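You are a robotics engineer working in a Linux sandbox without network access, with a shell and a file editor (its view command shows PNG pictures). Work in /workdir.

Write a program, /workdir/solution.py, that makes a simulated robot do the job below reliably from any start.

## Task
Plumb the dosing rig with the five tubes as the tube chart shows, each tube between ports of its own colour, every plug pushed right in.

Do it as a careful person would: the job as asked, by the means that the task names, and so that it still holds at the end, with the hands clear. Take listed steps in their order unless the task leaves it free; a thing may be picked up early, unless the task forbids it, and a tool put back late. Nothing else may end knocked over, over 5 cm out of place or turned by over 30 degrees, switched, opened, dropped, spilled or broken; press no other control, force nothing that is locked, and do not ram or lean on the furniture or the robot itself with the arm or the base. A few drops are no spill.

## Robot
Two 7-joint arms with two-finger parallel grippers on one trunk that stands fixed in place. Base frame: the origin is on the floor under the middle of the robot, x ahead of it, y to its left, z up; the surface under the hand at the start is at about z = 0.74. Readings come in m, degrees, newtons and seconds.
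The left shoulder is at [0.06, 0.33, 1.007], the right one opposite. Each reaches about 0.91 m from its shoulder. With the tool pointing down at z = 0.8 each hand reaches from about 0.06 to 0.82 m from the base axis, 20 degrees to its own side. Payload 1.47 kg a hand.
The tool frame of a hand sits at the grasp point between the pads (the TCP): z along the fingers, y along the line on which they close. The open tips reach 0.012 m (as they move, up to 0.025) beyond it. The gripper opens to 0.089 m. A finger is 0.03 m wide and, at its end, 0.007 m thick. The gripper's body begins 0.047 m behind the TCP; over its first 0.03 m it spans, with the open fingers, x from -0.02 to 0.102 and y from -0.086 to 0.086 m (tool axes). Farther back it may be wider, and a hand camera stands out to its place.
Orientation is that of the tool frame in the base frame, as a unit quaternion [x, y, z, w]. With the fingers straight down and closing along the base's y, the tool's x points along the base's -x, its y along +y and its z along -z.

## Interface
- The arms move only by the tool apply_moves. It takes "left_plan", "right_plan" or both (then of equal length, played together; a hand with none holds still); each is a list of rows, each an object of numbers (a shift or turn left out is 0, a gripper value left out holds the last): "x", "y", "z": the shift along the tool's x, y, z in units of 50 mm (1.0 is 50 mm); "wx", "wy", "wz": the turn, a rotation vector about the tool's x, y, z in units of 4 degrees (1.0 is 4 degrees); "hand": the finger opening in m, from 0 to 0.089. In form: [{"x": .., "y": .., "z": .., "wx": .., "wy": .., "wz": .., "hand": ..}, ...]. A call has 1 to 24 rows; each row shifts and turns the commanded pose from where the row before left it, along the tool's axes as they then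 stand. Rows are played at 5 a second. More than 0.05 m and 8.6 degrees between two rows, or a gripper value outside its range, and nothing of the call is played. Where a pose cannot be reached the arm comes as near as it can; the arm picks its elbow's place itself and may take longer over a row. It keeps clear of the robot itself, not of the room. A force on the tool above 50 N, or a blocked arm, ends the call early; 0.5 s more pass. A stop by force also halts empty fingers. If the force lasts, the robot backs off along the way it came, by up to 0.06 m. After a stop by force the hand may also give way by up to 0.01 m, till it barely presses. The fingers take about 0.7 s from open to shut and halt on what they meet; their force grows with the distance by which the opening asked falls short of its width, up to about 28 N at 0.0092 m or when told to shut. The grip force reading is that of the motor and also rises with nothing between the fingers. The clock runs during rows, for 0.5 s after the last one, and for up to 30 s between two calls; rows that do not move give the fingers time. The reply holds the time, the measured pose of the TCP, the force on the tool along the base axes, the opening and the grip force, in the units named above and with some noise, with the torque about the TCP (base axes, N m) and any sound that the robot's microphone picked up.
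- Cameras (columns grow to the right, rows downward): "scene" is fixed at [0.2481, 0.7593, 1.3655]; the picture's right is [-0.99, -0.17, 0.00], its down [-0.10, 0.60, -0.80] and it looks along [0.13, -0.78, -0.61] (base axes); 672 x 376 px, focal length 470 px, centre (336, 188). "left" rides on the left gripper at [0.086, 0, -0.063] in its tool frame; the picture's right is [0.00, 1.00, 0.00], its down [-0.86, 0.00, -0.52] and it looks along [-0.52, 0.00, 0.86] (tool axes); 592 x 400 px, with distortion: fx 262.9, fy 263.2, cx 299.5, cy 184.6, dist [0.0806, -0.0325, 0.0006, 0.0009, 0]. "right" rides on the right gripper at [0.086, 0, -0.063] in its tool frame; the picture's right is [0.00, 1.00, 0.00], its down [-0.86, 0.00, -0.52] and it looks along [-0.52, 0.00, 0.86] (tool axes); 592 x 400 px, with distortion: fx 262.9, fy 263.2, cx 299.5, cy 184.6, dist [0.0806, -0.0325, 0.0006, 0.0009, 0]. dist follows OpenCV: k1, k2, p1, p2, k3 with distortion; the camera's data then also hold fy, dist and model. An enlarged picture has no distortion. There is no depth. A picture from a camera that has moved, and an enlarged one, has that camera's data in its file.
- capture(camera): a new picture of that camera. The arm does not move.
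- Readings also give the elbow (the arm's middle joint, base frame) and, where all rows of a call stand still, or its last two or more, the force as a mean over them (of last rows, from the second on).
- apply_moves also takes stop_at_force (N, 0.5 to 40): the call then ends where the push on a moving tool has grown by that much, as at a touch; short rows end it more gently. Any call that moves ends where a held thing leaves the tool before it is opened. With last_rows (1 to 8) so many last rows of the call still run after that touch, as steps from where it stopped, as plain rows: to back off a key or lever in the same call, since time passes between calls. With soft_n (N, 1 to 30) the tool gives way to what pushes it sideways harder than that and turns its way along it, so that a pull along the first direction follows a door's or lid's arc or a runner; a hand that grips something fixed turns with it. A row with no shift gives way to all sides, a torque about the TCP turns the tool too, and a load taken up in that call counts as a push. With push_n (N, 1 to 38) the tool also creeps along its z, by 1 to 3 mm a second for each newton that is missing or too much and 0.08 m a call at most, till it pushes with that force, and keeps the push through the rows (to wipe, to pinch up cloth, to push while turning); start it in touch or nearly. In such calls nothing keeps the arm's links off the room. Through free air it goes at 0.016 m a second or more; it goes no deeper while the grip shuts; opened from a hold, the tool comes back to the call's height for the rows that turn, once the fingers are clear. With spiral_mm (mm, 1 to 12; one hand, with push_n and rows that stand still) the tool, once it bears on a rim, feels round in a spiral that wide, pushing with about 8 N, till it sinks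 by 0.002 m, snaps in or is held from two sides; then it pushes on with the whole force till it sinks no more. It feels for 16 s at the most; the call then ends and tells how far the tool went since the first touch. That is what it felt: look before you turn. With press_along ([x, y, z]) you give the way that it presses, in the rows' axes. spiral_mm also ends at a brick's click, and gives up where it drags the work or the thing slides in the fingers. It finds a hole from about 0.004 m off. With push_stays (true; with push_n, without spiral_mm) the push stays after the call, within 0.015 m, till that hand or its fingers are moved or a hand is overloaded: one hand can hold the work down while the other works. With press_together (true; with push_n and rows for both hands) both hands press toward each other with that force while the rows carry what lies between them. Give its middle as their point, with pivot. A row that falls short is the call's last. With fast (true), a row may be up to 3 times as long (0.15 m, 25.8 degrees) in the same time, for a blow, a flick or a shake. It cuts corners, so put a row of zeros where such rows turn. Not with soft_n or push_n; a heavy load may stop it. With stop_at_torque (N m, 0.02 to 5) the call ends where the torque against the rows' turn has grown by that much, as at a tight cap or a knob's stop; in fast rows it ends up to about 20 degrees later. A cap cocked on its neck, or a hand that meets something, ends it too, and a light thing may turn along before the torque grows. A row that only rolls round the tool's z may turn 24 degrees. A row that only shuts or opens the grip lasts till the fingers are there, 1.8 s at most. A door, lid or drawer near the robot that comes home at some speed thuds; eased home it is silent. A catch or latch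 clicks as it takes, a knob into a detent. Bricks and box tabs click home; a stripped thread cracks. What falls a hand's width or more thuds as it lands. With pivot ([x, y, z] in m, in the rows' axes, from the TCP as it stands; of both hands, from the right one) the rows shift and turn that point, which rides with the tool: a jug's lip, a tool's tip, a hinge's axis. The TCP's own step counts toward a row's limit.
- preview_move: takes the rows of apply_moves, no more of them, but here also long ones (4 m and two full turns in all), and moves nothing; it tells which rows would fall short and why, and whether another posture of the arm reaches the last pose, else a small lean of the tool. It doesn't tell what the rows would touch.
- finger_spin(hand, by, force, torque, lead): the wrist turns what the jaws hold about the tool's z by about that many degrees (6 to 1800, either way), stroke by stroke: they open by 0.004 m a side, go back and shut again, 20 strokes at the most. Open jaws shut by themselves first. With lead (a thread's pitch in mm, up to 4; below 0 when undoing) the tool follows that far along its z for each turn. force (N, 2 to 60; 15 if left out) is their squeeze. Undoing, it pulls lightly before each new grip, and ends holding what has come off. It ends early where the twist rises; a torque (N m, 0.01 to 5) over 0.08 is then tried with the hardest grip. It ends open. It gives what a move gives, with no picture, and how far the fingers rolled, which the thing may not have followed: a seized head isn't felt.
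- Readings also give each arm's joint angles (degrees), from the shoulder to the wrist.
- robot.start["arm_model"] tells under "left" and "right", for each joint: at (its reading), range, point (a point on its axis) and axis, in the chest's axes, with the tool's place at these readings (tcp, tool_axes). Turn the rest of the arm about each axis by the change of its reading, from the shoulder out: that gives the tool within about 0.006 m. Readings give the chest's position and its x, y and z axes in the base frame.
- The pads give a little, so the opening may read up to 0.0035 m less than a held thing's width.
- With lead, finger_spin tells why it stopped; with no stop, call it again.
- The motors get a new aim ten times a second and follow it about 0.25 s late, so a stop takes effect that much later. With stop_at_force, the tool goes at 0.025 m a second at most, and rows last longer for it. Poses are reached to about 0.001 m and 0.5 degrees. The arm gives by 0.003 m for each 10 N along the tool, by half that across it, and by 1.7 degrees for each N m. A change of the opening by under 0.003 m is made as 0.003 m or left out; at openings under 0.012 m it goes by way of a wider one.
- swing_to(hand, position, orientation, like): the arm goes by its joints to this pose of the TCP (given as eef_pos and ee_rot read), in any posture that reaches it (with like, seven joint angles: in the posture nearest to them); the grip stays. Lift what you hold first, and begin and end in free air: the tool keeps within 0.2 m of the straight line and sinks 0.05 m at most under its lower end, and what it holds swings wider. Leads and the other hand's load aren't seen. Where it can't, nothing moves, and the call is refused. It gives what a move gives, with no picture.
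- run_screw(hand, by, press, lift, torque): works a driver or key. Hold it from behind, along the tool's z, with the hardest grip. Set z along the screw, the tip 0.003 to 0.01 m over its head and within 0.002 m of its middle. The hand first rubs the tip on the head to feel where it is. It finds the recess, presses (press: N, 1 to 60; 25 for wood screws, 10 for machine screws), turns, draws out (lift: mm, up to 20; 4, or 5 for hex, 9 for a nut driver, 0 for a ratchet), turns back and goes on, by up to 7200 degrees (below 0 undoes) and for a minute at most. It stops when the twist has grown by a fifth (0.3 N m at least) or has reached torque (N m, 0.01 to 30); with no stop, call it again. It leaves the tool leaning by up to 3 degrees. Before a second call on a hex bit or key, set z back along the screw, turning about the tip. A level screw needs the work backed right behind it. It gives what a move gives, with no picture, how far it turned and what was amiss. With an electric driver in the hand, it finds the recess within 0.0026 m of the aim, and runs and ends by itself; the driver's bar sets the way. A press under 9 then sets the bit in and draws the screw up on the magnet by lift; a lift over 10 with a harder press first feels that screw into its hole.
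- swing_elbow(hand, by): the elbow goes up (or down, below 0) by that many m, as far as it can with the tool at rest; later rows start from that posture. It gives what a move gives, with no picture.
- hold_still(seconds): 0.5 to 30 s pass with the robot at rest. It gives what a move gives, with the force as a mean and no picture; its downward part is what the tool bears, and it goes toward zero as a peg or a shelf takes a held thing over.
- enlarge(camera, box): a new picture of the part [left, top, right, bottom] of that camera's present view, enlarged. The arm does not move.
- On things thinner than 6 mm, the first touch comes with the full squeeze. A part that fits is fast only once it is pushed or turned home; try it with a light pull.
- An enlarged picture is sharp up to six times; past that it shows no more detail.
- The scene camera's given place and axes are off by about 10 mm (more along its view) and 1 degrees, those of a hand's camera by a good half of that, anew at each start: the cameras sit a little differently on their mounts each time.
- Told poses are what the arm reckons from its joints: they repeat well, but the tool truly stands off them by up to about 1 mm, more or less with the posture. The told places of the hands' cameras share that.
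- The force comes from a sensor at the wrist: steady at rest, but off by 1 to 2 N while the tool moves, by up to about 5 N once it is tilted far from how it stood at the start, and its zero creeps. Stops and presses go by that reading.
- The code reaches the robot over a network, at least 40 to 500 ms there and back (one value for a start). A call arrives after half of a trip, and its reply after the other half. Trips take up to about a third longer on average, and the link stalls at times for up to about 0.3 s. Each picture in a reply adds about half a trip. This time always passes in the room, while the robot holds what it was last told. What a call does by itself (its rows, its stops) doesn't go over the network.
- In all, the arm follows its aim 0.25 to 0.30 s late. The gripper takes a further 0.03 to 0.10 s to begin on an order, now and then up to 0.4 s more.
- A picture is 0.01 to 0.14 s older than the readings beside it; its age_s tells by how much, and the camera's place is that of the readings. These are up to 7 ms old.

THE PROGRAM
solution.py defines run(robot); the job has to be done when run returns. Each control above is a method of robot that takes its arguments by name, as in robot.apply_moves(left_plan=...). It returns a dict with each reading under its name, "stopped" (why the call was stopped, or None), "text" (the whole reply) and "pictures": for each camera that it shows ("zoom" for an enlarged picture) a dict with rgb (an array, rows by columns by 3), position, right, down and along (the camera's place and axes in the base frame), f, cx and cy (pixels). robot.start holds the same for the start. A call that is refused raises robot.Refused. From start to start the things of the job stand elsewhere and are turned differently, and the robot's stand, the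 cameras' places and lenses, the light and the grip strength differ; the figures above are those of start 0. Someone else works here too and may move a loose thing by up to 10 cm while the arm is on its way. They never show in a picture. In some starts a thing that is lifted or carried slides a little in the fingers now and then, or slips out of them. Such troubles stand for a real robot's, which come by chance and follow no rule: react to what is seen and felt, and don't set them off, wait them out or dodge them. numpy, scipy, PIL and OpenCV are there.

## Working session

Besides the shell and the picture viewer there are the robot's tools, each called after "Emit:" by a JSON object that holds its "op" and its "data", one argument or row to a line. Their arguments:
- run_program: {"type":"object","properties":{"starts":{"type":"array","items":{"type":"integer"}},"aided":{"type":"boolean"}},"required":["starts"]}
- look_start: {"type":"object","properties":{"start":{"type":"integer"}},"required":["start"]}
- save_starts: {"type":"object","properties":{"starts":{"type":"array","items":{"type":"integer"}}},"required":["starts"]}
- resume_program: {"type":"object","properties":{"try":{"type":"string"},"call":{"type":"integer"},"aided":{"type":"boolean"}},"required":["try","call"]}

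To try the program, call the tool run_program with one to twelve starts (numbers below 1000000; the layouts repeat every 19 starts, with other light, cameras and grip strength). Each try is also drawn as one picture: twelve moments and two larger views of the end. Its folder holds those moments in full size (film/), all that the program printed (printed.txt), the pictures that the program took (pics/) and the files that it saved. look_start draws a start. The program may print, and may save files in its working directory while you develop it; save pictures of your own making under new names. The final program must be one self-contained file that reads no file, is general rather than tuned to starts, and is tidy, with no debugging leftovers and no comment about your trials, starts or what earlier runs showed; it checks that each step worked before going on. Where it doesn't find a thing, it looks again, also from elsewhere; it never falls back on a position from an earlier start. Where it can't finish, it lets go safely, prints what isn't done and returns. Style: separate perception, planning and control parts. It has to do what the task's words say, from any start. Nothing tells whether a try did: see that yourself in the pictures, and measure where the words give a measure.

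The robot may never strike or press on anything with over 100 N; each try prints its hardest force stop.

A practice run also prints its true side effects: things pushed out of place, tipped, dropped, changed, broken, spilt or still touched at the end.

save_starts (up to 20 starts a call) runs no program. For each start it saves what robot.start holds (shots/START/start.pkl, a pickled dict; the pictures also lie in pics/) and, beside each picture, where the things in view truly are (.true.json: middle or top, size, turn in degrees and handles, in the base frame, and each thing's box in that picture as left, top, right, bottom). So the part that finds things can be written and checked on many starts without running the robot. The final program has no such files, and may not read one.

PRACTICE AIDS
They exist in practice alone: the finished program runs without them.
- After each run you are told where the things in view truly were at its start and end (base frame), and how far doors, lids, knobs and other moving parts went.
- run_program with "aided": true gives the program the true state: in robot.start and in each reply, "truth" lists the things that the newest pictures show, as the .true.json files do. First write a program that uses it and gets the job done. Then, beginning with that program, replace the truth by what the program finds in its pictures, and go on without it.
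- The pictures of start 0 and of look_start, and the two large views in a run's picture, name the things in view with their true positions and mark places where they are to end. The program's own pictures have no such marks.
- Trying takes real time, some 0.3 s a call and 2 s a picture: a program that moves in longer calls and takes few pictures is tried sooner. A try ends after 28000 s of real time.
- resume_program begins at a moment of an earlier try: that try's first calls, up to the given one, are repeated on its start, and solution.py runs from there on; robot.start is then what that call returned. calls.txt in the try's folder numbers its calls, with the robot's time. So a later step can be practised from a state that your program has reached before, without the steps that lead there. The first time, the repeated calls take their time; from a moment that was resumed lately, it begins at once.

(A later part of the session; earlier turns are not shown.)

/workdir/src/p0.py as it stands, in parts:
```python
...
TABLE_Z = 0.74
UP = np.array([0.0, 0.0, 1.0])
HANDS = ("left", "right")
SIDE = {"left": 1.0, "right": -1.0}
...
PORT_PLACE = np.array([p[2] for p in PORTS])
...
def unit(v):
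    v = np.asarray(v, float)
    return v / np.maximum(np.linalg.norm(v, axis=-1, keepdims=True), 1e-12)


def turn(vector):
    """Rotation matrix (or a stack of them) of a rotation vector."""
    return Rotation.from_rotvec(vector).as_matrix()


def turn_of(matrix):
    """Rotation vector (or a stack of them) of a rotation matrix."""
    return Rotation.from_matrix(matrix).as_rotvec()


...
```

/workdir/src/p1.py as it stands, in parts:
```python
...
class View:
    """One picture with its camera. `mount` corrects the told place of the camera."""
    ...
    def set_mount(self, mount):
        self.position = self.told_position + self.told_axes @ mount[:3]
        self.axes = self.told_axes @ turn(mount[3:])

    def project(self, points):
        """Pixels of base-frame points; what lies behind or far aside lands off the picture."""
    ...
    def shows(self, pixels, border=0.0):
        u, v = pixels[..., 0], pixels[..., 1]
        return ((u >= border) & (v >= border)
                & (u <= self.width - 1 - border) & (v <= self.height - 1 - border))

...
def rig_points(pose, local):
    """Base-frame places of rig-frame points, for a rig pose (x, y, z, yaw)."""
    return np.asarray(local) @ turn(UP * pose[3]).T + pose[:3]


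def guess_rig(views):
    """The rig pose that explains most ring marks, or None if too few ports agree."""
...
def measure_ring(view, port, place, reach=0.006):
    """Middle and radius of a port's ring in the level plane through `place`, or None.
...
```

```bash
cd /workdir; cat > src/p1b.py <<'E'

@dataclass
class Rig:
    """Where the rig stands, and the camera mount corrections found along with it."""
    pose: np.ndarray
    mounts: dict

    def place(self, local):
        return rig_points(self.pose, local)

    def local(self, points):
        return (np.asarray(points) - self.pose[:3]) @ turn(UP * self.pose[3])

    def direction(self, local):
        return turn(UP * self.pose[3]) @ np.asarray(local, float)

    def port(self, port):
        return self.place(PORT_PLACE[port])


def ring_sightings(view, pose, reach):
    """(port, pixel) of the rings that a picture shows near where a rig pose puts them."""
    sightings = []
    for port, place in enumerate(rig_points(pose, PORT_PLACE)):
        if view.shows(view.project(place)) and unit(view.position - place)[2] > 0.45:
            ring = measure_ring(view, port, place, reach)
            if ring is not None:
                sightings.append((port, view.project(ring[0])))
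    return sightings


def calibrate(views):
    """Fit the rig's pose and both camera mounts to the rings in some pictures."""
    guesses = [guess_rig([view]) for view in views]
    known = [guess for guess in guesses if guess is not None]
    if not known:
        return None
    seen = [[] if guess is None else ring_sightings(view, guess, 0.008)
            for view, guess in zip(views, guesses)]
    prior = np.tile([0.006] * 3 + [0.01] * 3, 2)

    def misfit(x):
        errors = [[(x[2] - TABLE_Z) / 0.001], x[4:] / prior]
        places = rig_points(x[:4], PORT_PLACE)
        for view, sightings in zip(views, seen):
            view.set_mount(x[4:].reshape(2, 6)[HANDS.index(view.hand)])
            if sightings:
                ports, pixels = zip(*sightings)
                errors.append((view.project(places[list(ports)]) - pixels).ravel() / 0.5)
        return np.concatenate(errors)

    x = np.r_[np.median(known, axis=0), np.zeros(12)]
    for scale in (10.0, 2.0):
        x = least_squares(misfit, x, x_scale=0.01, loss="cauchy", f_scale=scale).x
        misfit(x)
        seen = [ring_sightings(view, x[:4], 0.004) for view in views]
    x = least_squares(misfit, x, x_scale=0.01, loss="cauchy", f_scale=2.0).x
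    if np.median(np.abs(misfit(x)[13:])) > 2.0 or sum(map(len, seen)) < 8:
        return None
    return Rig(x[:4], dict(zip(HANDS, x[4:].reshape(2, 6))))

E
cat > src/p2.py <<'E'

# ======================================================================================
# Planning
# ======================================================================================

CAMERA_PLACE = np.array([0.086, 0.0, -0.063])           # in the tool frame
CAMERA_AXES = Rotation.from_matrix(
    np.array([[0.0, 1.0, 0.0], [-0.857, 0.0, -0.515], [-0.515, 0.0, 0.857]]).T).as_matrix()
FINGER_TIP = 0.0255                                     # reach of nearly shut fingers past the TCP
FINGER_HALF = 0.015
WIDE_OPEN = 0.089
MAST = np.array([[-0.085, 0.0, 0.74], [-0.085, 0.0, 1.9]])

# Solid parts of the bench in the rig's frame, as (low corner, high corner).
RIG_BOXES = np.array([
    ((-0.028, 0.174, 0.0), (0.048, 0.246, 0.066)),      # cleaner
    ((-0.028, 0.103, 0.0), (0.048, 0.167, 0.066)),      # water
    ((-0.036, 0.100, 0.0), (0.052, 0.250, 0.006)),      # their trays
    ((-0.032, -0.086, 0.0), (0.068, 0.086, 0.056)),     # pump
    ((0.023, -0.062, 0.0), (0.062, 0.062, 0.066)),      # its knobs
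    ((-0.018, -0.219, 0.0), (0.044, -0.101, 0.040)),    # mixer
    ((-0.014, -0.308, 0.0), (0.062, -0.272, 0.082)),    # spray head and post
    ((-0.024, -0.334, 0.0), (0.056, -0.246, 0.012)),    # spray tray
    ((0.090, -1.0, 0.0), (0.9, 1.0, 0.10)),             # the charts, leaning back
    ((0.130, -1.0, 0.0), (0.9, 1.0, 0.20)),
    ((0.170, -1.0, 0.0), (0.9, 1.0, 0.32)),
    ((-0.30, 0.38, 0.0), (0.2, 1.0, 0.10)),             # other work at both sides
    ((-0.30, -1.0, 0.0), (0.2, -0.47, 0.10)),
])


def hand_outline(opening):
    """Points on the skin of a hand, in its tool frame."""
    half = opening / 2
    tip = FINGER_TIP - 0.0135 * (opening / WIDE_OPEN) ** 3
    points = []
    fingers = ((0.0, 0.007), (0.008, 0.007), (0.016, 0.007), (0.017, 0.013), (0.028, 0.014),
               (0.040, 0.016), (0.050, 0.022), (0.060, 0.033))
    for (back, thick), side in itertools.product(fingers, (-1, 1)):
        for x, y in itertools.product(np.linspace(-FINGER_HALF, FINGER_HALF, 5), (0.0, thick)):
            points.append((x, side * (half + y), tip - back))
    knuckle = 0.064 + 0.022 * opening / WIDE_OPEN
    body = ((-0.047, 0.017, knuckle - 0.010), (-0.060, 0.019, knuckle), (-0.078, 0.024, 0.060),
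            (-0.100, 0.033, 0.052), (-0.125, 0.038, 0.044), (-0.150, 0.040, 0.040))
    for z, x, y in body:
        points += [(sx * x, sy * y, z) for sx in (-1, 0, 1) for sy in np.linspace(-1, 1, 9)]
    points += itertools.product((-0.056,), (-0.017, 0.0, 0.017), (-0.080, -0.099, -0.118))
    points += itertools.product((0.078, 0.096, 0.115), (-0.022, 0.0, 0.022), (-0.052, -0.072, -0.092))
    points += [(0.04, 0.0, -0.11), (0.06, 0.0, -0.095)]
    return np.array(points)


def camera_pose(eye, target, picture_down):
    """Tool pose that puts the hand's camera at `eye`, looking at `target`."""
    along = unit(np.asarray(target) - eye)
    right = unit(np.cross(picture_down, along))
    axes = np.array([right, np.cross(along, right), along]).T @ CAMERA_AXES.T
    return eye - axes @ CAMERA_PLACE, axes


class Arm:
    """Kinematics of one arm. Joint vectors come in stacks of shape (n, 7)."""

    BALL_RADII = np.array([0.07, 0.07, 0.065, 0.065, 0.07, 0.06, 0.06, 0.07, 0.075, 0.07,
                           0.05, 0.047, 0.062, 0.068, 0.04, 0.035])
    FIRST_WRIST_BALL = 9

    def __init__(self, start, hand):
        model = start["arm_model"][hand]
        chest, origin = np.array(start["chest axes"]).T, np.array(start["chest position"])
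        self.zero = np.radians(model["at"])
        self.limits = np.radians(model["range"])
        self.points = np.array(model["point"]) @ chest.T + origin
        self.axes = unit(np.array(model["axis"]) @ chest.T)
        self.tcp = chest @ model["tcp"] + origin
        self.tool = Rotation.from_matrix(chest @ np.array(model["tool_axes"]).T).as_matrix()
        self.cross = np.cross(np.eye(3), self.axes[:, None])
        self.easy = self.limits + np.radians([[30, -30]])
        self.easy[3] = np.radians([55, 150])

    def frames(self, q):
        """TCP, tool axes, and each joint's point and axis."""
        rotation, shift = np.tile(np.eye(3), (len(q), 1, 1)), np.zeros((len(q), 3))
        points, axes = [], []
        for point, axis, cross, angle in zip(self.points, self.axes, self.cross, (q - self.zero).T):
            points.append(rotation @ point + shift)
            axes.append(rotation @ axis)
            angle = angle[:, None, None]
            rotation = rotation @ (np.eye(3) + np.sin(angle) * cross + (1 - np.cos(angle)) * (cross @ cross))
            shift = points[-1] - rotation @ point
        return rotation @ self.tcp + shift, rotation @ self.tool, np.stack(points, 1), np.stack(axes, 1)

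    def strain(self, q):
        """How awkward postures are, and the gradient of that."""
        over = (q - np.clip(q, self.easy[:, 0], self.easy[:, 1])) / 0.35
        pull = np.array([0.04, 0.03, 0.2, 0.0, 0.0, 0.0, 0.0])
        straight = 0.7 * np.exp(-(q[:, 5] / 0.35) ** 2)
        gradient = 2 * over / 0.35 + 2 * pull * q
        gradient[:, 5] -= 2 * straight * q[:, 5] / 0.35 ** 2
        return (over ** 2 + pull * q ** 2).sum(1) + straight, gradient

    def solve(self, position, axes, seed, steps=12, ease=0.0):
        """Postures near the seeds that reach tool poses; `ease` lets the elbow seek comfort."""
        q = np.array(seed, float)
        for step in range(steps + 1):
            tcp, tool, points, joints = self.frames(q)
            error = np.c_[position - tcp, 0.25 * turn_of(axes @ tool.transpose(0, 2, 1))]
            if step == steps:
                break
            jacobian = np.concatenate([np.cross(joints, tcp[:, None] - points), 0.25 * joints], 2)
            inverse = jacobian @ np.linalg.inv(jacobian.transpose(0, 2, 1) @ jacobian + 5e-5 * np.eye(6))
            change = np.einsum("nij,nj->ni", inverse, error)
            if ease and step < steps - 2:
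                wish = -ease * self.strain(q)[1]
                wish -= np.einsum("nij,nkj,nk->ni", inverse, jacobian, wish)
                change += wish / np.maximum(np.abs(wish).max(1, keepdims=True) / 0.08, 1.0)
            change /= np.maximum(np.abs(change).max(1, keepdims=True) / 0.4, 1.0)
            q = np.clip(q + change, self.limits[:, 0] + 0.06, self.limits[:, 1] - 0.06)
        return q, np.linalg.norm(error, axis=1) < 0.001

    def balls(self, q):
        """Centres of the balls that stand for the arm, from the base to the fingers."""
        tcp, tool, points, axes = self.frames(q)
        shoulder, upper, elbow, wrist = points[:, 0], points[:, 2], points[:, 3], points[:, 4]
        forearm = axes[:, 4] * np.sign(np.sum(axes[:, 4] * (wrist - elbow), 1, keepdims=True))
        links = [shoulder - 0.15 * UP, shoulder, 0.65 * shoulder + 0.35 * upper,
                 0.3 * shoulder + 0.7 * upper, elbow]
        links += [wrist - back * forearm for back in (0.30, 0.22, 0.14, 0.07, 0.0)]
        hand = [(0, 0, -0.245), (0, 0, -0.17), (0, 0, -0.105), (0, 0, -0.055), (0, 0, -0.005),
                (0.096, 0, -0.072)]
        return np.stack(links + [tcp + tool @ np.array(p) for p in hand], 1)


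def segment_distance(points, ends):
    """Distance of points (..., 3) to each of some segments (n, 2, 3)."""
    start, span = ends[:, 0], ends[:, 1] - ends[:, 0]
    offset = points[..., None, :] - start
    along = np.clip((offset * span).sum(-1) / np.maximum((span * span).sum(-1), 1e-12), 0, 1)
    return np.linalg.norm(offset - along[..., None] * span, axis=-1)


class Room:
    """What an arm has to keep clear of."""

    def __init__(self, arms):
        self.arms = arms
        self.rig = None
        self.plugs = np.zeros((0, 2, 3))        # axes of the plugs' bodies
        self.tubes = np.zeros((0, 3))           # points along the tubes

    def solid_distance(self, points):
        """Distance of points to the bench and the rig."""
        if self.rig is None:
            return points[..., 2] - TABLE_Z - 0.11 - 0.2 * (points[..., 0] > 0.64)
        distance = points[..., 2] - TABLE_Z
        local = self.rig.local(points)
        for low, high in RIG_BOXES:
            outside = np.maximum(low - local, local - high)
            gap = np.linalg.norm(np.maximum(outside, 0), axis=-1) + np.minimum(outside.max(-1), 0)
            distance = np.minimum(distance, gap)
        return distance

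    def arm_clearance(self, hand, q, other_q=None):
        """Least gap between the links and the room, the mast, the arm's base or the other arm."""
        arm = self.arms[hand]
        balls, radii, wrist = arm.balls(q), Arm.BALL_RADII, Arm.FIRST_WRIST_BALL
        gaps = [self.solid_distance(balls[:, 4:wrist + 3]) - radii[4:wrist + 3],
                segment_distance(balls[:, 2:], MAST[None])[..., 0] - radii[2:] - 0.04]
        pairs = [(slice(wrist, None), balls[:, :4], radii[:4])]
        if other_q is not None:
            other = self.arms[other_hand(hand)].balls(other_q[None])
            pairs.append((slice(2, None), other, radii + 0.02))
        for part, centres, sizes in pairs:
            gap = np.linalg.norm(balls[:, part, None] - centres[:, None], axis=-1) - radii[part, None] - sizes
            gaps.append(gap.reshape(len(q), -1))
        return np.concatenate(gaps, 1).min(1)

    def free_clearance(self, hand, q, other_q, opening):
        """Like arm_clearance, with the hand also kept off the bench, the rig and the tubes."""
        arm = self.arms[hand]
        tcp, tool = arm.frames(q)[:2]
        skin = tcp[:, None] + hand_outline(opening)[::5] @ tool.transpose(0, 2, 1)
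        gap = np.minimum(self.arm_clearance(hand, q, other_q), self.solid_distance(skin).min(1) - 0.015)
        raised = self.tubes[self.tubes[:, 2] > TABLE_Z + 0.03]
        if len(raised):
            reach = np.linalg.norm(arm.balls(q)[:, -6:, None] - raised, axis=-1).min(2)
            gap = np.minimum(gap, (reach - Arm.BALL_RADII[-6:]).min(1) + 0.01)
        return gap


def other_hand(hand):
    return HANDS[1 - HANDS.index(hand)]


SEEDS = np.radians([(j1, 10, j3, 120, j5, 65, j7) for j1, j3 in ((10, 0), (60, 0), (60, -40), (10, 40))
                    for j5 in (0, -100, 100) for j7 in (-140, -50, 50, 140)])


def plan_posture(room, hand, position, axes, q_now, other_q, opening):
    """The most comfortable free posture that reaches a tool pose, or None."""
    arm = room.arms[hand]
    q, reached = arm.solve(position, axes, np.vstack([q_now, SEEDS]), steps=36, ease=0.3)
    gap = room.free_clearance(hand, q, other_q, opening)
    cost = arm.strain(q)[0] + 0.1 * np.abs(q - q_now).sum(1) + 30 * np.clip(0.03 - gap, 0, None)
    cost[~reached | (gap < 0.0)] = np.inf
    return q[np.argmin(cost)] if np.isfinite(cost.min()) else None


def plan_route(room, hand, q_from, q_to, other_q, opening):
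    """Postures to swing through so that the arm stays clear, or None."""
    def gaps(starts, ends, count):
        share = np.linspace(0, 1, count)[:, None, None]
        q = (starts * (1 - share) + ends * share).reshape(-1, 7)
        return room.free_clearance(hand, q, other_q, opening).reshape(count, -1).min(0)

    needed = min(0.01, room.free_clearance(hand, np.array([q_from, q_to]), other_q, opening).min() - 0.003)
    if gaps(q_from, q_to, 24)[0] >= needed:
        return [q_to]
    arm, random = room.arms[hand], np.random.default_rng(0)
    for spread in (0.2, 0.35, 0.5, 0.8):
        share = random.uniform(0.05, 0.95, (60, 1))
        vias = q_from * (1 - share) + q_to * share + random.normal(0, spread, (60, 7))
        vias[:, 1] -= spread
        vias = np.clip(vias, arm.easy[:, 0] - 0.2, arm.easy[:, 1] + 0.2)
        vias = vias[room.free_clearance(hand, vias, other_q, opening) > 0.02]
        length = np.linalg.norm(vias - q_from, axis=1) + np.linalg.norm(vias - q_to, axis=1)
        for via in vias[np.argsort(length)][:25]:
            if gaps(np.array([q_from, via]), np.array([via, q_to]), 20).min() >= needed:
                return [via, q_to]
    return None

E
cat > src/p3.py <<'E'

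# ======================================================================================
# Control
# ======================================================================================

class Setback(Exception):
    """A step did not work out; the job goes on from a fresh look."""


class Hands:
    """The robot's two arms and their cameras, with the latest readings."""

    def __init__(self, robot):
        self.robot = robot
        self.reading = robot.start
        self.arms = {hand: Arm(robot.start, hand) for hand in HANDS}
        self.room = Room(self.arms)

    def call(self, name, **arguments):
        try:
            self.reading = getattr(self.robot, name)(**arguments)
        except self.robot.Refused as refusal:
            raise Setback(f"{name} refused: {refusal}") from None
        return self.reading

    def pose(self, hand):
        return (np.array(self.reading[hand + "_eef_pos"], float),
                Rotation.from_quat(self.reading[hand + "_ee_rot"]).as_matrix())

    def joints(self, hand):
        return np.radians(self.reading[hand + "_joint angles"])

    def opening(self, hand):
        return float(self.reading[hand + "_opening"])

    def force(self, hand):
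        return np.array(self.reading[hand + "_wrist_force"], float)

    def look(self, hand, box=None):
        if box is None:
            picture = self.robot.capture(camera=hand)["pictures"][hand]
        else:
            picture = self.robot.enlarge(camera=hand, box=[int(v) for v in box])["pictures"]["zoom"]
        return View(picture, hand, self.room.rig.mounts[hand] if self.room.rig else None)

    def grip(self, hand, opening):
        self.call("apply_moves", **{hand + "_plan": [{"hand": float(opening)}]})

    def slide(self, hand, position, axes=None, step=0.02, opening=None, **options):
        """Move the tool in a straight line. Returns why it stopped early, or None."""
        start, start_axes = self.pose(hand)
        spin = np.zeros(3) if axes is None else turn_of(start_axes.T @ axes)
        shift = position - start
        count = int(max(1, np.ceil(np.linalg.norm(shift) / step), np.ceil(np.linalg.norm(spin) / 0.09)))
        rows = []
        for k in range(count):
            along = (start_axes @ turn(spin * k / count)).T @ shift / count / 0.05
            values = np.r_[along, np.degrees(spin) / count / 4]
            rows.append(dict(zip(("x", "y", "z", "wx", "wy", "wz"), map(float, values))))
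        if opening is not None:
            rows[0]["hand"] = float(opening)
        for first in range(0, count, 24):
            stopped = self.call("apply_moves", **{hand + "_plan": rows[first:first + 24]}, **options)["stopped"]
            if stopped:
                return stopped
        return None

    def swing(self, hand, q, splits=2):
        """Go by the joints to a posture, in shorter hops if the robot will not do it in one."""
        tcp, tool = (part[0] for part in self.arms[hand].frames(q[None])[:2])
        try:
            self.call("swing_to", hand=hand, position=tcp.tolist(), like=np.degrees(q).tolist(),
                      orientation=Rotation.from_matrix(tool).as_quat().tolist())
        except Setback:
            if splits:
                self.swing(hand, (self.joints(hand) + q) / 2, splits - 1)
                self.swing(hand, q, splits - 1)
                return
            self.slide(hand, tcp, tool)
        if np.linalg.norm(self.pose(hand)[0] - tcp) > 0.015:
            raise Setback(f"the {hand} arm fell short: {self.reading['stopped']}")

    def travel(self, hand, q):
        """Bring an empty hand to a posture along a free route."""
        if np.abs(q - self.joints(hand)).max() < 0.01:
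            return
        route = plan_route(self.room, hand, self.joints(hand), q, self.joints(other_hand(hand)),
                           self.opening(hand))
        if route is None:
            raise Setback(f"no free route for the {hand} arm")
        for posture in route:
            self.swing(hand, posture)

    def reach(self, hand, position, axes):
        """Bring an empty hand to a tool pose along a free route."""
        q = plan_posture(self.room, hand, position, axes, self.joints(hand),
                         self.joints(other_hand(hand)), self.opening(hand))
        if q is None:
            raise Setback(f"the {hand} hand cannot reach {np.round(position, 3)}")
        self.travel(hand, q)

    def park(self, hand):
        """Take a hand out of the other's way."""
        position = np.array([0.27, 0.54 * SIDE[hand], 1.08])
        if np.linalg.norm(self.pose(hand)[0] - position) > 0.02:
            self.reach(hand, position, turn(UP * SIDE[hand] * -0.5) @ np.diag([-1.0, 1.0, -1.0]))

    def look_from(self, hand, eye, target, picture_down=(1.0, 0.0, 0.0)):
        self.reach(hand, *camera_pose(np.asarray(eye, float), target, np.asarray(picture_down, float)))
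        return self.look(hand)

E
cat > src/p4.py <<'E'

def find_rig(hands):
    """Find the rig, then view it with each hand turned several ways to calibrate the cameras."""
    views = [View(hands.robot.start["pictures"][hand], hand) for hand in HANDS]
    rig = calibrate(views)
    for x, hand in itertools.product((0.50, 0.60, 0.40), HANDS):
        if rig is None:
            hands.park(other_hand(hand))
            views.append(hands.look_from(hand, (x - 0.12, 0.1 * SIDE[hand], 1.10), (x, 0.0, 0.79)))
            rig = calibrate(views)
    if rig is None:
        raise Setback("the rig is not in sight")
    hands.room.rig = rig
    for hand in HANDS:
        hands.park(other_hand(hand))
        side = SIDE[hand]
        for eye, target, picture_down in CALIBRATION_VIEWS:
            mirror = np.array([1.0, side, 1.0])
            shift = np.array([0.0, -0.04, 0.0])
            try:
                views.append(hands.look_from(hand, rig.place(mirror * eye + shift),
                                             rig.place(mirror * target + shift),
                                             rig.direction(mirror * picture_down)))
            except Setback as setback:
                print("skipped a view:", setback)
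    hands.room.rig = calibrate(views) or rig
    return views

CALIBRATION_VIEWS = (
    ((-0.08, 0.10, 0.27), (0.02, 0.06, 0.05), (1.0, 0.0, 0.0)),
    ((-0.03, -0.02, 0.26), (-0.02, 0.12, 0.05), (0.0, 1.0, 0.0)),
    ((-0.04, 0.06, 0.25), (-0.04, 0.06, 0.05), (-1.0, 0.0, 0.0)),
    ((-0.03, 0.16, 0.26), (-0.02, 0.02, 0.05), (0.0, -1.0, 0.0)),
)
SURVEY_VIEWS = (
    ((-0.13, 0.02, 0.34), (-0.04, 0.00, 0.0)),
    ((-0.24, 0.19, 0.32), (-0.05, 0.16, 0.0)),
)

def survey_views(hands):
    rig = hands.room.rig
    views = []
    first = min(HANDS, key=lambda hand: abs(hands.pose(hand)[0][1]))
    for hand in (first, other_hand(first)):
        hands.park(other_hand(hand))
        mirror, shift = np.array([1.0, SIDE[hand], 1.0]), np.array([0.0, -0.05, 0.0])
        for eye, target in SURVEY_VIEWS:
            views.append(hands.look_from(hand, rig.place(mirror * eye + shift), rig.place(mirror * target + shift)))
    return views

def run(robot):
    hands = Hands(robot)
    views = find_rig(hands)
    print(hands.room.rig)
    views2 = survey_views(hands)
E
cat > src/dbg.py <<'E'

# ---- development wrapper
import pickle, time, traceback
np.set_printoptions(precision=4, suppress=True, linewidth=220)
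LOG = []
class _Spy:
    def __init__(s, robot):
        s.r = robot; s.start = robot.start; s.Refused = robot.Refused; s.n = 0; s.last = robot.start; s.t0 = time.time()
        s.trace = open('trace.txt', 'w')
    def __getattr__(s, name):
        def f(**kw):
            t = time.time()
            try: r = getattr(s.r, name)(**kw)
            except s.Refused as e:
                print('REFUSED', name, e, file=s.trace); raise
            s.n += 1
            if name in ('capture', 'enlarge'):
                p = dict(list(r['pictures'].values())[0]); p['rgb'] = cv2.imencode('.png', np.ascontiguousarray(p['rgb']))[1]
                LOG.append(dict(n=s.n, cam=kw['camera'], pic=p, box=kw.get('box'), truth=r.get('truth'), read={k: v for k, v in s.last.items() if k not in ('pictures', 'truth', 'arm_model')}))
                print(s.n, name, kw, 'view', len(LOG) - 1, file=s.trace, flush=True)
            elif 't' in r:
                s.last = r; h = kw.get('hand') or ('left' if 'left_plan' in kw else 'right')
                ex = [l for l in r['text'].split('\n') if not l.startswith(('left_', 'right_', 'chest', 't:')) and 'joints allow' not in l]
                print(s.n, name, h, 't', r['t'], 'w%.0f+%.1f' % (t - s.t0, time.time() - t), r[h + '_eef_pos'], 'q', np.round(r[h + '_joint angles']).astype(int).tolist(), 'F', r[h + '_wrist_force'], 'o', r[h + '_opening'], {k: v for k, v in kw.items() if k in ('stop_at_force', 'push_n', 'spiral_mm')}, ex, file=s.trace, flush=True)
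            return r
        return f
_run = run
def run(robot):
    global SPY
    SPY = _Spy(robot)
    try: _run(SPY)
    finally:
        pickle.dump(LOG, open('log.pkl', 'wb'))
        print('calls', SPY.n, 'wall %.0f' % (time.time() - SPY.t0), 'cpu %.0f' % time.process_time())
E
cat > build.sh <<'E'
#!/bin/bash
cd /workdir
cat src/p0.py src/p1*.py src/p2*.py src/p3*.py src/p4.py > dev/core.py
if [ "$1" = final ]; then cp dev/core.py solution.py; else cat dev/core.py $1 src/dbg.py > solution.py; fi
python3 -m py_compile solution.py && wc -l solution.py
E
chmod +x build.sh; ./build.sh
cat > dev/t8.py <<'E'
import pickle,sys,time; sys.path.insert(0,'dev')
from core import *
np.set_printoptions(precision=3,suppress=True,linewidth=200)
class Fake:
    class Refused(Exception): pass
    def __init__(s,st): s.start=st; s.r=dict(st)
    def swing_to(s,hand,position,like,orientation):
        s.r=dict(s.r); s.r[hand+'_eef_pos']=position; s.r[hand+'_ee_rot']=orientation; s.r[hand+'_joint angles']=like; print('   ',hand,np.round(position,3),np.round(like)); return s.r
    def capture(s,camera): return {'pictures':{camera:s.start['pictures'][camera]}}
if __name__=='__main__':
  for i in (6,9,12):
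    st=pickle.load(open(f'shots/{i}/start.pkl','rb')); t=time.time()
    h=Hands(Fake(st)); find_rig(h); print(i,h.room.rig.pose); survey_views(h); print(time.time()-t)
E
python3 dev/t8.py
```

```text
748 solution.py
    right [ 0.27 -0.54  1.08] [ -4. -41. -27. 129. -17.  89. 126.]
    left [ 0.476 -0.005  0.938] [  11.   15.   26.  106.    7.   61. -148.]
    left [ 0.451 -0.023  0.941] [ 31.  12.  13. 106.  -8.  62. -42.]
    left [ 0.397 -0.032  0.892] [ 40.   2.  13. 134. -49.  34.  93.]
    left [ 0.451 -0.02   0.941] [ 34.   9.   8. 111.  -1.  56. 133.]
    left [0.27 0.54 1.08] [-28. -36. -12. 130.  -7.  86. 114.]
    right [ 0.477 -0.178  0.938] [ 111.  -38.  -84.  121.  -28.   68. -141.]
    right [ 0.452 -0.16   0.941] [ 36.  -8. -11. 130.  -6.  56. -62.]
    right [ 0.398 -0.152  0.892] [ 41.  -3.  10. 140. 131. -31. -90.]
    right [ 0.452 -0.163  0.941] [ 15.  -9.   7. 132.   3.  53. 110.]
6 [ 0.478 -0.051  0.74   0.006]
    right [ 0.414 -0.117  0.996] [  25.   -1.    0.  112.   10.   82. -158.]
    right [ 0.325 -0.286  0.997] [  53.  -55.  -35.  147.  -23.   80. -146.]
    right [ 0.27 -0.54  1.08] [ -4. -41. -27. 129. -17.  89. 126.]
    left [ 0.414 -0.087  0.996] [  36.   22.   10.   83.   10.   84. -137.]
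    left [0.323 0.082 0.997] [  33.  -25.    7.  137.    8.   65. -144.]
1.5767147541046143
    right [ 0.27 -0.54  1.08] [-41. -35.  -3. 130.  -2.  86. 108.]
    left [0.628 0.145 0.938] [ -26.   44.   60.   81.  -25.   77. -148.]
    left [0.603 0.127 0.941] [ 14.  21.  10.  94.  -8.  64. -64.]
    left [0.549 0.118 0.892] [  21.   23.   19.  105.  134.  -36. -109.]
    left [0.603 0.13  0.941] [ 20.  19.  -0.  97.   2.  60. 109.]
    left [0.27 0.54 1.08] [-39. -35.  -4. 130.  -2.  86. 109.]
    right [ 0.629 -0.028  0.938] [   1.   44.   38.   67.  -13.   77. -148.]
    right [ 0.604 -0.01   0.941] [ 22.  33.  14.  77. -12.  71. -53.]
    right [ 0.55  -0.002  0.892] [ 22.  16.  15. 118. -50.  29.  76.]
    right [ 0.604 -0.013  0.941] [ 23.  30.   9.  82.  -4.  65. 122.]
9 [0.63  0.098 0.74  0.007]
    right [0.566 0.032 0.996] [  27.   51.   11.   37.    4.  104. -145.]
    right [ 0.478 -0.137  0.997] [  46.   -5.  -23.  117.    4.   65. -159.]
    right [ 0.27 -0.54  1.08] [-21. -37. -16. 130. -10.  87. 117.]
    left [0.566 0.062 0.996] [   5.   36.   31.   65.   -6.   95. -148.]
    left [0.475 0.231 0.997] [  89.  -31.  -67.  122.  -25.   71. -146.]
1.438520908355713
    right [ 0.27 -0.54  1.08] [-32. -36.  -9. 130.  -5.  86. 113.]
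    left [0.476 0.192 0.938] [-99. -85.  65. 115.  78. 122. 143.]
    left [0.451 0.173 0.941] [ 15.  -9.   9. 131.  -3.  56. -65.]
    left [0.397 0.164 0.892] [ 41.  -4.   8. 141. 131. -31. -90.]
    left [0.451 0.176 0.941] [ 13. -10.   8. 133.   4.  54. 109.]
    left [0.27 0.54 1.08] [-39. -35.  -4. 130.  -2.  86. 109.]
    right [0.477 0.018 0.938] [  13.   16.   25.  104.    6.   61. -147.]
    right [0.452 0.036 0.941] [ 32.  14.  14. 104.  -8.  62. -41.]
    right [0.398 0.044 0.892] [ 41.   4.  14. 132. -49.  35.  92.]
    right [0.452 0.033 0.941] [ 35.  11.   8. 109.  -2.  56. 133.]
12 [0.479 0.144 0.74  0.009]
    right [0.414 0.078 0.996] [  35.   21.   10.   85.   10.   84. -138.]
    right [ 0.326 -0.091  0.997] [  33.  -26.    5.  137.    8.   65. -145.]
    right [ 0.27 -0.54  1.08] [-41. -35.  -3. 130.  -2.  86. 108.]
    left [0.414 0.108 0.996] [  25.   -1.    1.  112.   10.   82. -157.]
    left [0.323 0.277 0.997] [  52.  -53.  -33.  147.  -22.   79. -146.]
1.2956387996673584
```

```bash
cd /workdir; ls; ls src dev runs; cat build.sh; cat src/p0.py src/p1.py src/p1b.py
```

```text
__pycache__
build.sh
dev
pics
runs
shots
solution.py
src
start0
dev:
base.py
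cam.py
core.py
kin.py
lib.py
m_left_0.png
m_left_1.png
m_left_2.png
m_left_3.png
m_right_0.png
m_right_1.png
m_right_2.png
m_right_3.png
m_scene_0.png
m_scene_1.png
m_scene_2.png
m_scene_3.png
mont.py
pics.py
shots.py
t1.py
t2.py
t3.py
t4.py
t5.py
t6.py
t7.py
t8.py
tr.py
v.png

runs:
002_start1
003_start0
004_start0
005_start0
006_start0
007_start0

src:
dbg.py
p0.py
p1.py
p1b.py
p2.py
p3.py
p4.py
#!/bin/bash
cd /workdir
cat src/p0.py src/p1*.py src/p2*.py src/p3*.py src/p4.py > dev/core.py
if [ "$1" = final ]; then cp dev/core.py solution.py; else cat dev/core.py $1 src/dbg.py > solution.py; fi
python3 -m py_compile solution.py && wc -l solution.py
"""Plumb the dosing rig: plug five tubes into the ports that the tube chart pairs.

The program repeats one cycle until every port is filled: survey the bench with the hand
cameras, choose a loose plug and its port, grip the plug across its body, stand it upright,
aim it by sight, push it home and check that it holds.

Parts: description of the equipment, perception, planning, control, and the job itself.
Lengths are in metres and angles in radians unless a name says otherwise.
"""
import itertools
from dataclasses import dataclass, field

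import cv2
import numpy as np
from scipy.ndimage import map_coordinates
from scipy.optimize import least_squares
from scipy.spatial.transform import Rotation

# ======================================================================================
# The equipment
# ======================================================================================

TABLE_Z = 0.74
UP = np.array([0.0, 0.0, 1.0])
HANDS = ("left", "right")
SIDE = {"left": 1.0, "right": -1.0}
COLOURS = ("green", "blue", "yellow")

# The rig's own frame: origin on the bench under the middle of the pump's ports, x to the
# rig's back, y along the row toward the cleaner.
PORTS = (
    ("cleaner OUT", "green", (0.002, 0.210, 0.066)),
    ("water OUT", "blue", (0.002, 0.135, 0.066)),
    ("pump IN green", "green", (0.0, 0.063, 0.056)),
    ("pump IN blue", "blue", (0.0, 0.021, 0.056)),
    ("pump OUT green", "green", (0.0, -0.021, 0.056)),
    ("pump OUT blue", "blue", (0.0, -0.063, 0.056)),
    ("mixer IN green", "green", (0.014, -0.120, 0.040)),
    ("mixer IN blue", "blue", (0.014, -0.160, 0.040)),
    ("mixer OUT", "yellow", (0.014, -0.200, 0.040)),
    ("spray IN", "yellow", (0.004, -0.290, 0.082)),
)
PORT_NAME = [p[0] for p in PORTS]
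PORT_COLOUR = [p[1] for p in PORTS]
PORT_PLACE = np.array([p[2] for p in PORTS])
CHART = ((0, 2), (1, 3), (4, 6), (5, 7), (8, 9))       # the tube chart, from OUT to IN
MATE = {a: b for pair in CHART for a, b in (pair, pair[::-1])}
RING_RADIUS = 0.0095                                    # middle of a port's coloured ring

# A plug, measured along its axis from the middle of its body toward the spigot.
BODY_HALF = 0.013
BODY_RADIUS = 0.0075
COLLAR_END = -0.021
COLLAR_RADIUS = (0.0042, 0.0032)                        # at the body, at the tube
SPIGOT_END = 0.027
SPIGOT_RADIUS = 0.00275
TUBE_RADIUS = 0.0022
TUBE_LENGTH = 0.27


def unit(v):
    v = np.asarray(v, float)
    return v / np.maximum(np.linalg.norm(v, axis=-1, keepdims=True), 1e-12)


def turn(vector):
    """Rotation matrix (or a stack of them) of a rotation vector."""
    return Rotation.from_rotvec(vector).as_matrix()


def turn_of(matrix):
    """Rotation vector (or a stack of them) of a rotation matrix."""
    return Rotation.from_matrix(matrix).as_rotvec()


def across(axis):
    """Two unit vectors square to an axis and to each other."""
    first = unit(np.cross(axis, np.eye(3)[np.argmin(np.abs(axis))]))
    return first, np.cross(axis, first)


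def angle_between(a, b):
    return float(np.arccos(np.clip(np.dot(unit(a), unit(b)), -1.0, 1.0)))


# ======================================================================================
# Perception
# ======================================================================================

class View:
    """One picture with its camera. `mount` corrects the told place of the camera."""

    def __init__(self, picture, hand, mount=None):
        self.hand = hand
        self.rgb = np.asarray(picture["rgb"])[:, :, :3]
        self.height, self.width = self.rgb.shape[:2]
        self.told_position = np.array(picture["position"], float)
        axes = np.array([picture["right"], picture["down"], picture["along"]], float).T
        self.told_axes = Rotation.from_matrix(axes).as_matrix()
        self.focal = np.array([picture["f"], picture.get("fy", picture["f"])], float)
        self.centre = np.array([picture["cx"], picture["cy"]], float)
        self.dist = np.array(picture.get("dist", np.zeros(5)), float)
        self._maps = {}
        self.set_mount(np.zeros(6) if mount is None else mount)

    def set_mount(self, mount):
        self.position = self.told_position + self.told_axes @ mount[:3]
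        self.axes = self.told_axes @ turn(mount[3:])

    def project(self, points):
        """Pixels of base-frame points; what lies behind or far aside lands off the picture."""
        local = (np.asarray(points) - self.position) @ self.axes
        xy = np.clip(local[..., :2] / np.maximum(local[..., 2:], 1e-3), -3.0, 3.0)
        x, y = xy[..., 0], xy[..., 1]
        r2 = np.minimum(x * x + y * y, 2.2)
        k1, k2, p1, p2, k3 = self.dist
        radial = 1 + r2 * (k1 + r2 * (k2 + r2 * k3))
        u = x * radial + 2 * p1 * x * y + p2 * (r2 + 2 * x * x)
        v = y * radial + 2 * p2 * x * y + p1 * (r2 + 2 * y * y)
        return np.stack([u, v], -1) * self.focal + self.centre

    def rays(self, pixels):
        pixels = np.asarray(pixels, float)
        flat = ((pixels - self.centre) / self.focal).reshape(-1, 1, 2)
        xy = cv2.undistortPoints(flat, np.eye(3), self.dist).reshape(-1, 2)
        return unit(np.c_[xy, np.ones(len(xy))] @ self.axes.T).reshape(pixels.shape[:-1] + (3,))

    def on_level(self, pixels, z):
        rays = self.rays(pixels)
        return self.position + rays * (z - self.position[2]) / np.minimum(rays[..., 2:], -1e-3)

    def shows(self, pixels, border=0.0):
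        u, v = pixels[..., 0], pixels[..., 1]
        return ((u >= border) & (v >= border)
                & (u <= self.width - 1 - border) & (v <= self.height - 1 - border))

    def pixel_size(self, point):
        """Length that one pixel covers at a point."""
        return max(float((point - self.position) @ self.axes[:, 2]), 0.02) / self.focal[0]

    def _map(self, key, make):
        if key not in self._maps:
            self._maps[key] = make()
        return self._maps[key]

    def smooth(self):
        return self._map("smooth", lambda: cv2.GaussianBlur(self.rgb.astype(np.float32), (0, 0), 0.6))

    def tint(self, colour):
        """How strongly each pixel has a tube colour: about 0 for the bench, 1 for a plug."""
        def make():
            r, g, b = np.moveaxis(self.smooth(), -1, 0)
            total = r + g + b + 30.0
            if colour == "green":
                return (g - 0.75 * r - 0.25 * b) / total / 0.24
            if colour == "blue":
                return ((b - r) / total + 0.09) / 0.33
            return ((np.minimum(r, g) - b) / total - 0.075) / 0.20
        return self._map(("tint", colour), make)

    def sample(self, image, pixels):
        return map_coordinates(image, [pixels[..., 1], pixels[..., 0]], order=1, mode="nearest")


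def meet(origins, rays):
    """The point nearest to all of some rays."""
    planes = np.eye(3) - rays[:, :, None] * rays[:, None, :]
    return np.linalg.solve(planes.sum(0) + 1e-9 * np.eye(3), np.einsum("nij,nj->i", planes, origins))


# ---------------------------------------------------------------------------- the rig

def ring_marks(view):
    """(colour, pixel) of every coloured ring in a picture."""
    marks = []
    for colour, level in itertools.product(COLOURS, (0.25, 0.45)):
        mask = (view.tint(colour) > level).astype(np.uint8)
        contours, tree = cv2.findContours(mask, cv2.RETR_CCOMP, cv2.CHAIN_APPROX_NONE)
        for contour, links in zip(contours, [] if tree is None else tree[0]):
            if links[3] < 0 or len(contour) < 14:
                continue
            centre, (minor, major), _ = cv2.fitEllipse(contour)
            size = major * view.pixel_size(view.on_level(centre, TABLE_Z + 0.06))
            fresh = all(c != colour or np.hypot(*(p - centre)) > 3 for c, p in marks)
            if minor > 0.45 * major and 0.012 < size < 0.028 and fresh:
                marks.append((colour, np.array(centre)))
    return marks


def rig_points(pose, local):
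    """Base-frame places of rig-frame points, for a rig pose (x, y, z, yaw)."""
    return np.asarray(local) @ turn(UP * pose[3]).T + pose[:3]


def guess_rig(views):
    """The rig pose that explains most ring marks, or None if too few ports agree."""
    labels, places = [], []
    for view in views:
        for colour, pixel in ring_marks(view):
            for port in range(len(PORTS)):
                if PORT_COLOUR[port] == colour:
                    labels.append(port)
                    places.append(view.on_level(pixel, TABLE_Z + PORT_PLACE[port, 2]))
    if not labels:
        return None
    labels, places = np.array(labels), np.array(places)
    best_score, best = 0.0, None
    for yaw in np.radians(np.arange(-40, 40.1, 1.0)):
        origins = places - PORT_PLACE[labels] @ turn(UP * yaw).T
        near = np.exp(-0.5 * (np.linalg.norm(origins[:, None] - origins, axis=-1) / 0.007) ** 2)
        scores = sum(near[:, labels == port].max(1) for port in set(labels))
        k = int(np.argmax(scores))
        if scores[k] > best_score:
            best_score, best = scores[k], np.r_[near[k] @ origins / near[k].sum(), yaw]
    return best if best_score > 5.5 else None


def measure_ring(view, port, place, reach=0.006):
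    """Middle and radius of a port's ring in the level plane through `place`, or None.

    The ring is picked up along spokes from its expected middle, so part of it may be hidden.
    """
    angles = np.linspace(0, 2 * np.pi, 48, endpoint=False)
    spokes = np.c_[np.cos(angles), np.sin(angles), np.zeros(48)]
    tint = view.tint(PORT_COLOUR[port])

    def tint_at(points):
        pixels = view.project(points)
        return np.clip(view.sample(tint, pixels), -0.2, 1.0) * view.shows(pixels)

    steps = np.arange(-reach, reach + 1e-6, 0.001)
    middles = place + np.array([(x, y, 0.0) for x in steps for y in steps])
    on, inner, outer = (tint_at(middles[:, None] + (RING_RADIUS + d) * spokes[::2])
                        for d in (0.0, -0.0032, 0.0032))
    middle = middles[np.argmax(np.clip(on - np.maximum(inner, outer), 0, 0.5).sum(1))]
    radius = RING_RADIUS
    offsets = np.linspace(-0.0034, 0.0034, 35)
    for _ in range(2):
        points = middle + (radius + offsets)[None, :, None] * spokes[:, None]
        profile = tint_at(points)
        floor = np.maximum(profile[:, :2].mean(1), profile[:, -2:].mean(1))
        peak = profile.max(1) - floor
        weight = np.clip(profile - (floor + 0.35 * peak)[:, None], 0, None)
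        found = radius + (weight @ offsets) / np.maximum(weight.sum(1), 1e-9)
        good = (peak > max(0.15, 0.55 * np.percentile(peak, 85))) & view.shows(view.project(points)).all(1)
        design = np.c_[spokes[:, :2], np.ones(48)]
        for limit in (0.0012, 0.0006, 0.0004):
            if good.sum() < 20:
                return None
            fit = np.linalg.lstsq(design[good], found[good], rcond=None)[0]
            good &= np.abs(design @ fit - found) < limit
        middle, radius = middle + [fit[0], fit[1], 0.0], fit[2]
    if good.sum() < 20 or abs(radius / RING_RADIUS - 1) > 0.12:
        return None
    return middle, radius, good.mean()


@dataclass
class Rig:
    """Where the rig stands, and the camera mount corrections found along with it."""
    pose: np.ndarray
    mounts: dict

    def place(self, local):
        return rig_points(self.pose, local)

    def local(self, points):
        return (np.asarray(points) - self.pose[:3]) @ turn(UP * self.pose[3])

    def direction(self, local):
        return turn(UP * self.pose[3]) @ np.asarray(local, float)

    def port(self, port):
        return self.place(PORT_PLACE[port])


def ring_sightings(view, pose, reach):
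    """(port, pixel) of the rings that a picture shows near where a rig pose puts them."""
    sightings = []
    for port, place in enumerate(rig_points(pose, PORT_PLACE)):
        if view.shows(view.project(place)) and unit(view.position - place)[2] > 0.45:
            ring = measure_ring(view, port, place, reach)
            if ring is not None:
                sightings.append((port, view.project(ring[0])))
    return sightings


def calibrate(views):
    """Fit the rig's pose and both camera mounts to the rings in some pictures."""
    guesses = [guess_rig([view]) for view in views]
    known = [guess for guess in guesses if guess is not None]
    if not known:
        return None
    seen = [[] if guess is None else ring_sightings(view, guess, 0.008)
            for view, guess in zip(views, guesses)]
    prior = np.tile([0.006] * 3 + [0.01] * 3, 2)

    def misfit(x):
        errors = [[(x[2] - TABLE_Z) / 0.001], x[4:] / prior]
        places = rig_points(x[:4], PORT_PLACE)
        for view, sightings in zip(views, seen):
            view.set_mount(x[4:].reshape(2, 6)[HANDS.index(view.hand)])
            if sightings:
                ports, pixels = zip(*sightings)
                errors.append((view.project(places[list(ports)]) - pixels).ravel() / 0.5)
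        return np.concatenate(errors)

    x = np.r_[np.median(known, axis=0), np.zeros(12)]
    for scale in (10.0, 2.0):
        x = least_squares(misfit, x, x_scale=0.01, loss="cauchy", f_scale=scale).x
        misfit(x)
        seen = [ring_sightings(view, x[:4], 0.004) for view in views]
    x = least_squares(misfit, x, x_scale=0.01, loss="cauchy", f_scale=2.0).x
    if np.median(np.abs(misfit(x)[13:])) > 2.0 or sum(map(len, seen)) < 8:
        return None
    return Rig(x[:4], dict(zip(HANDS, x[4:].reshape(2, 6))))
```

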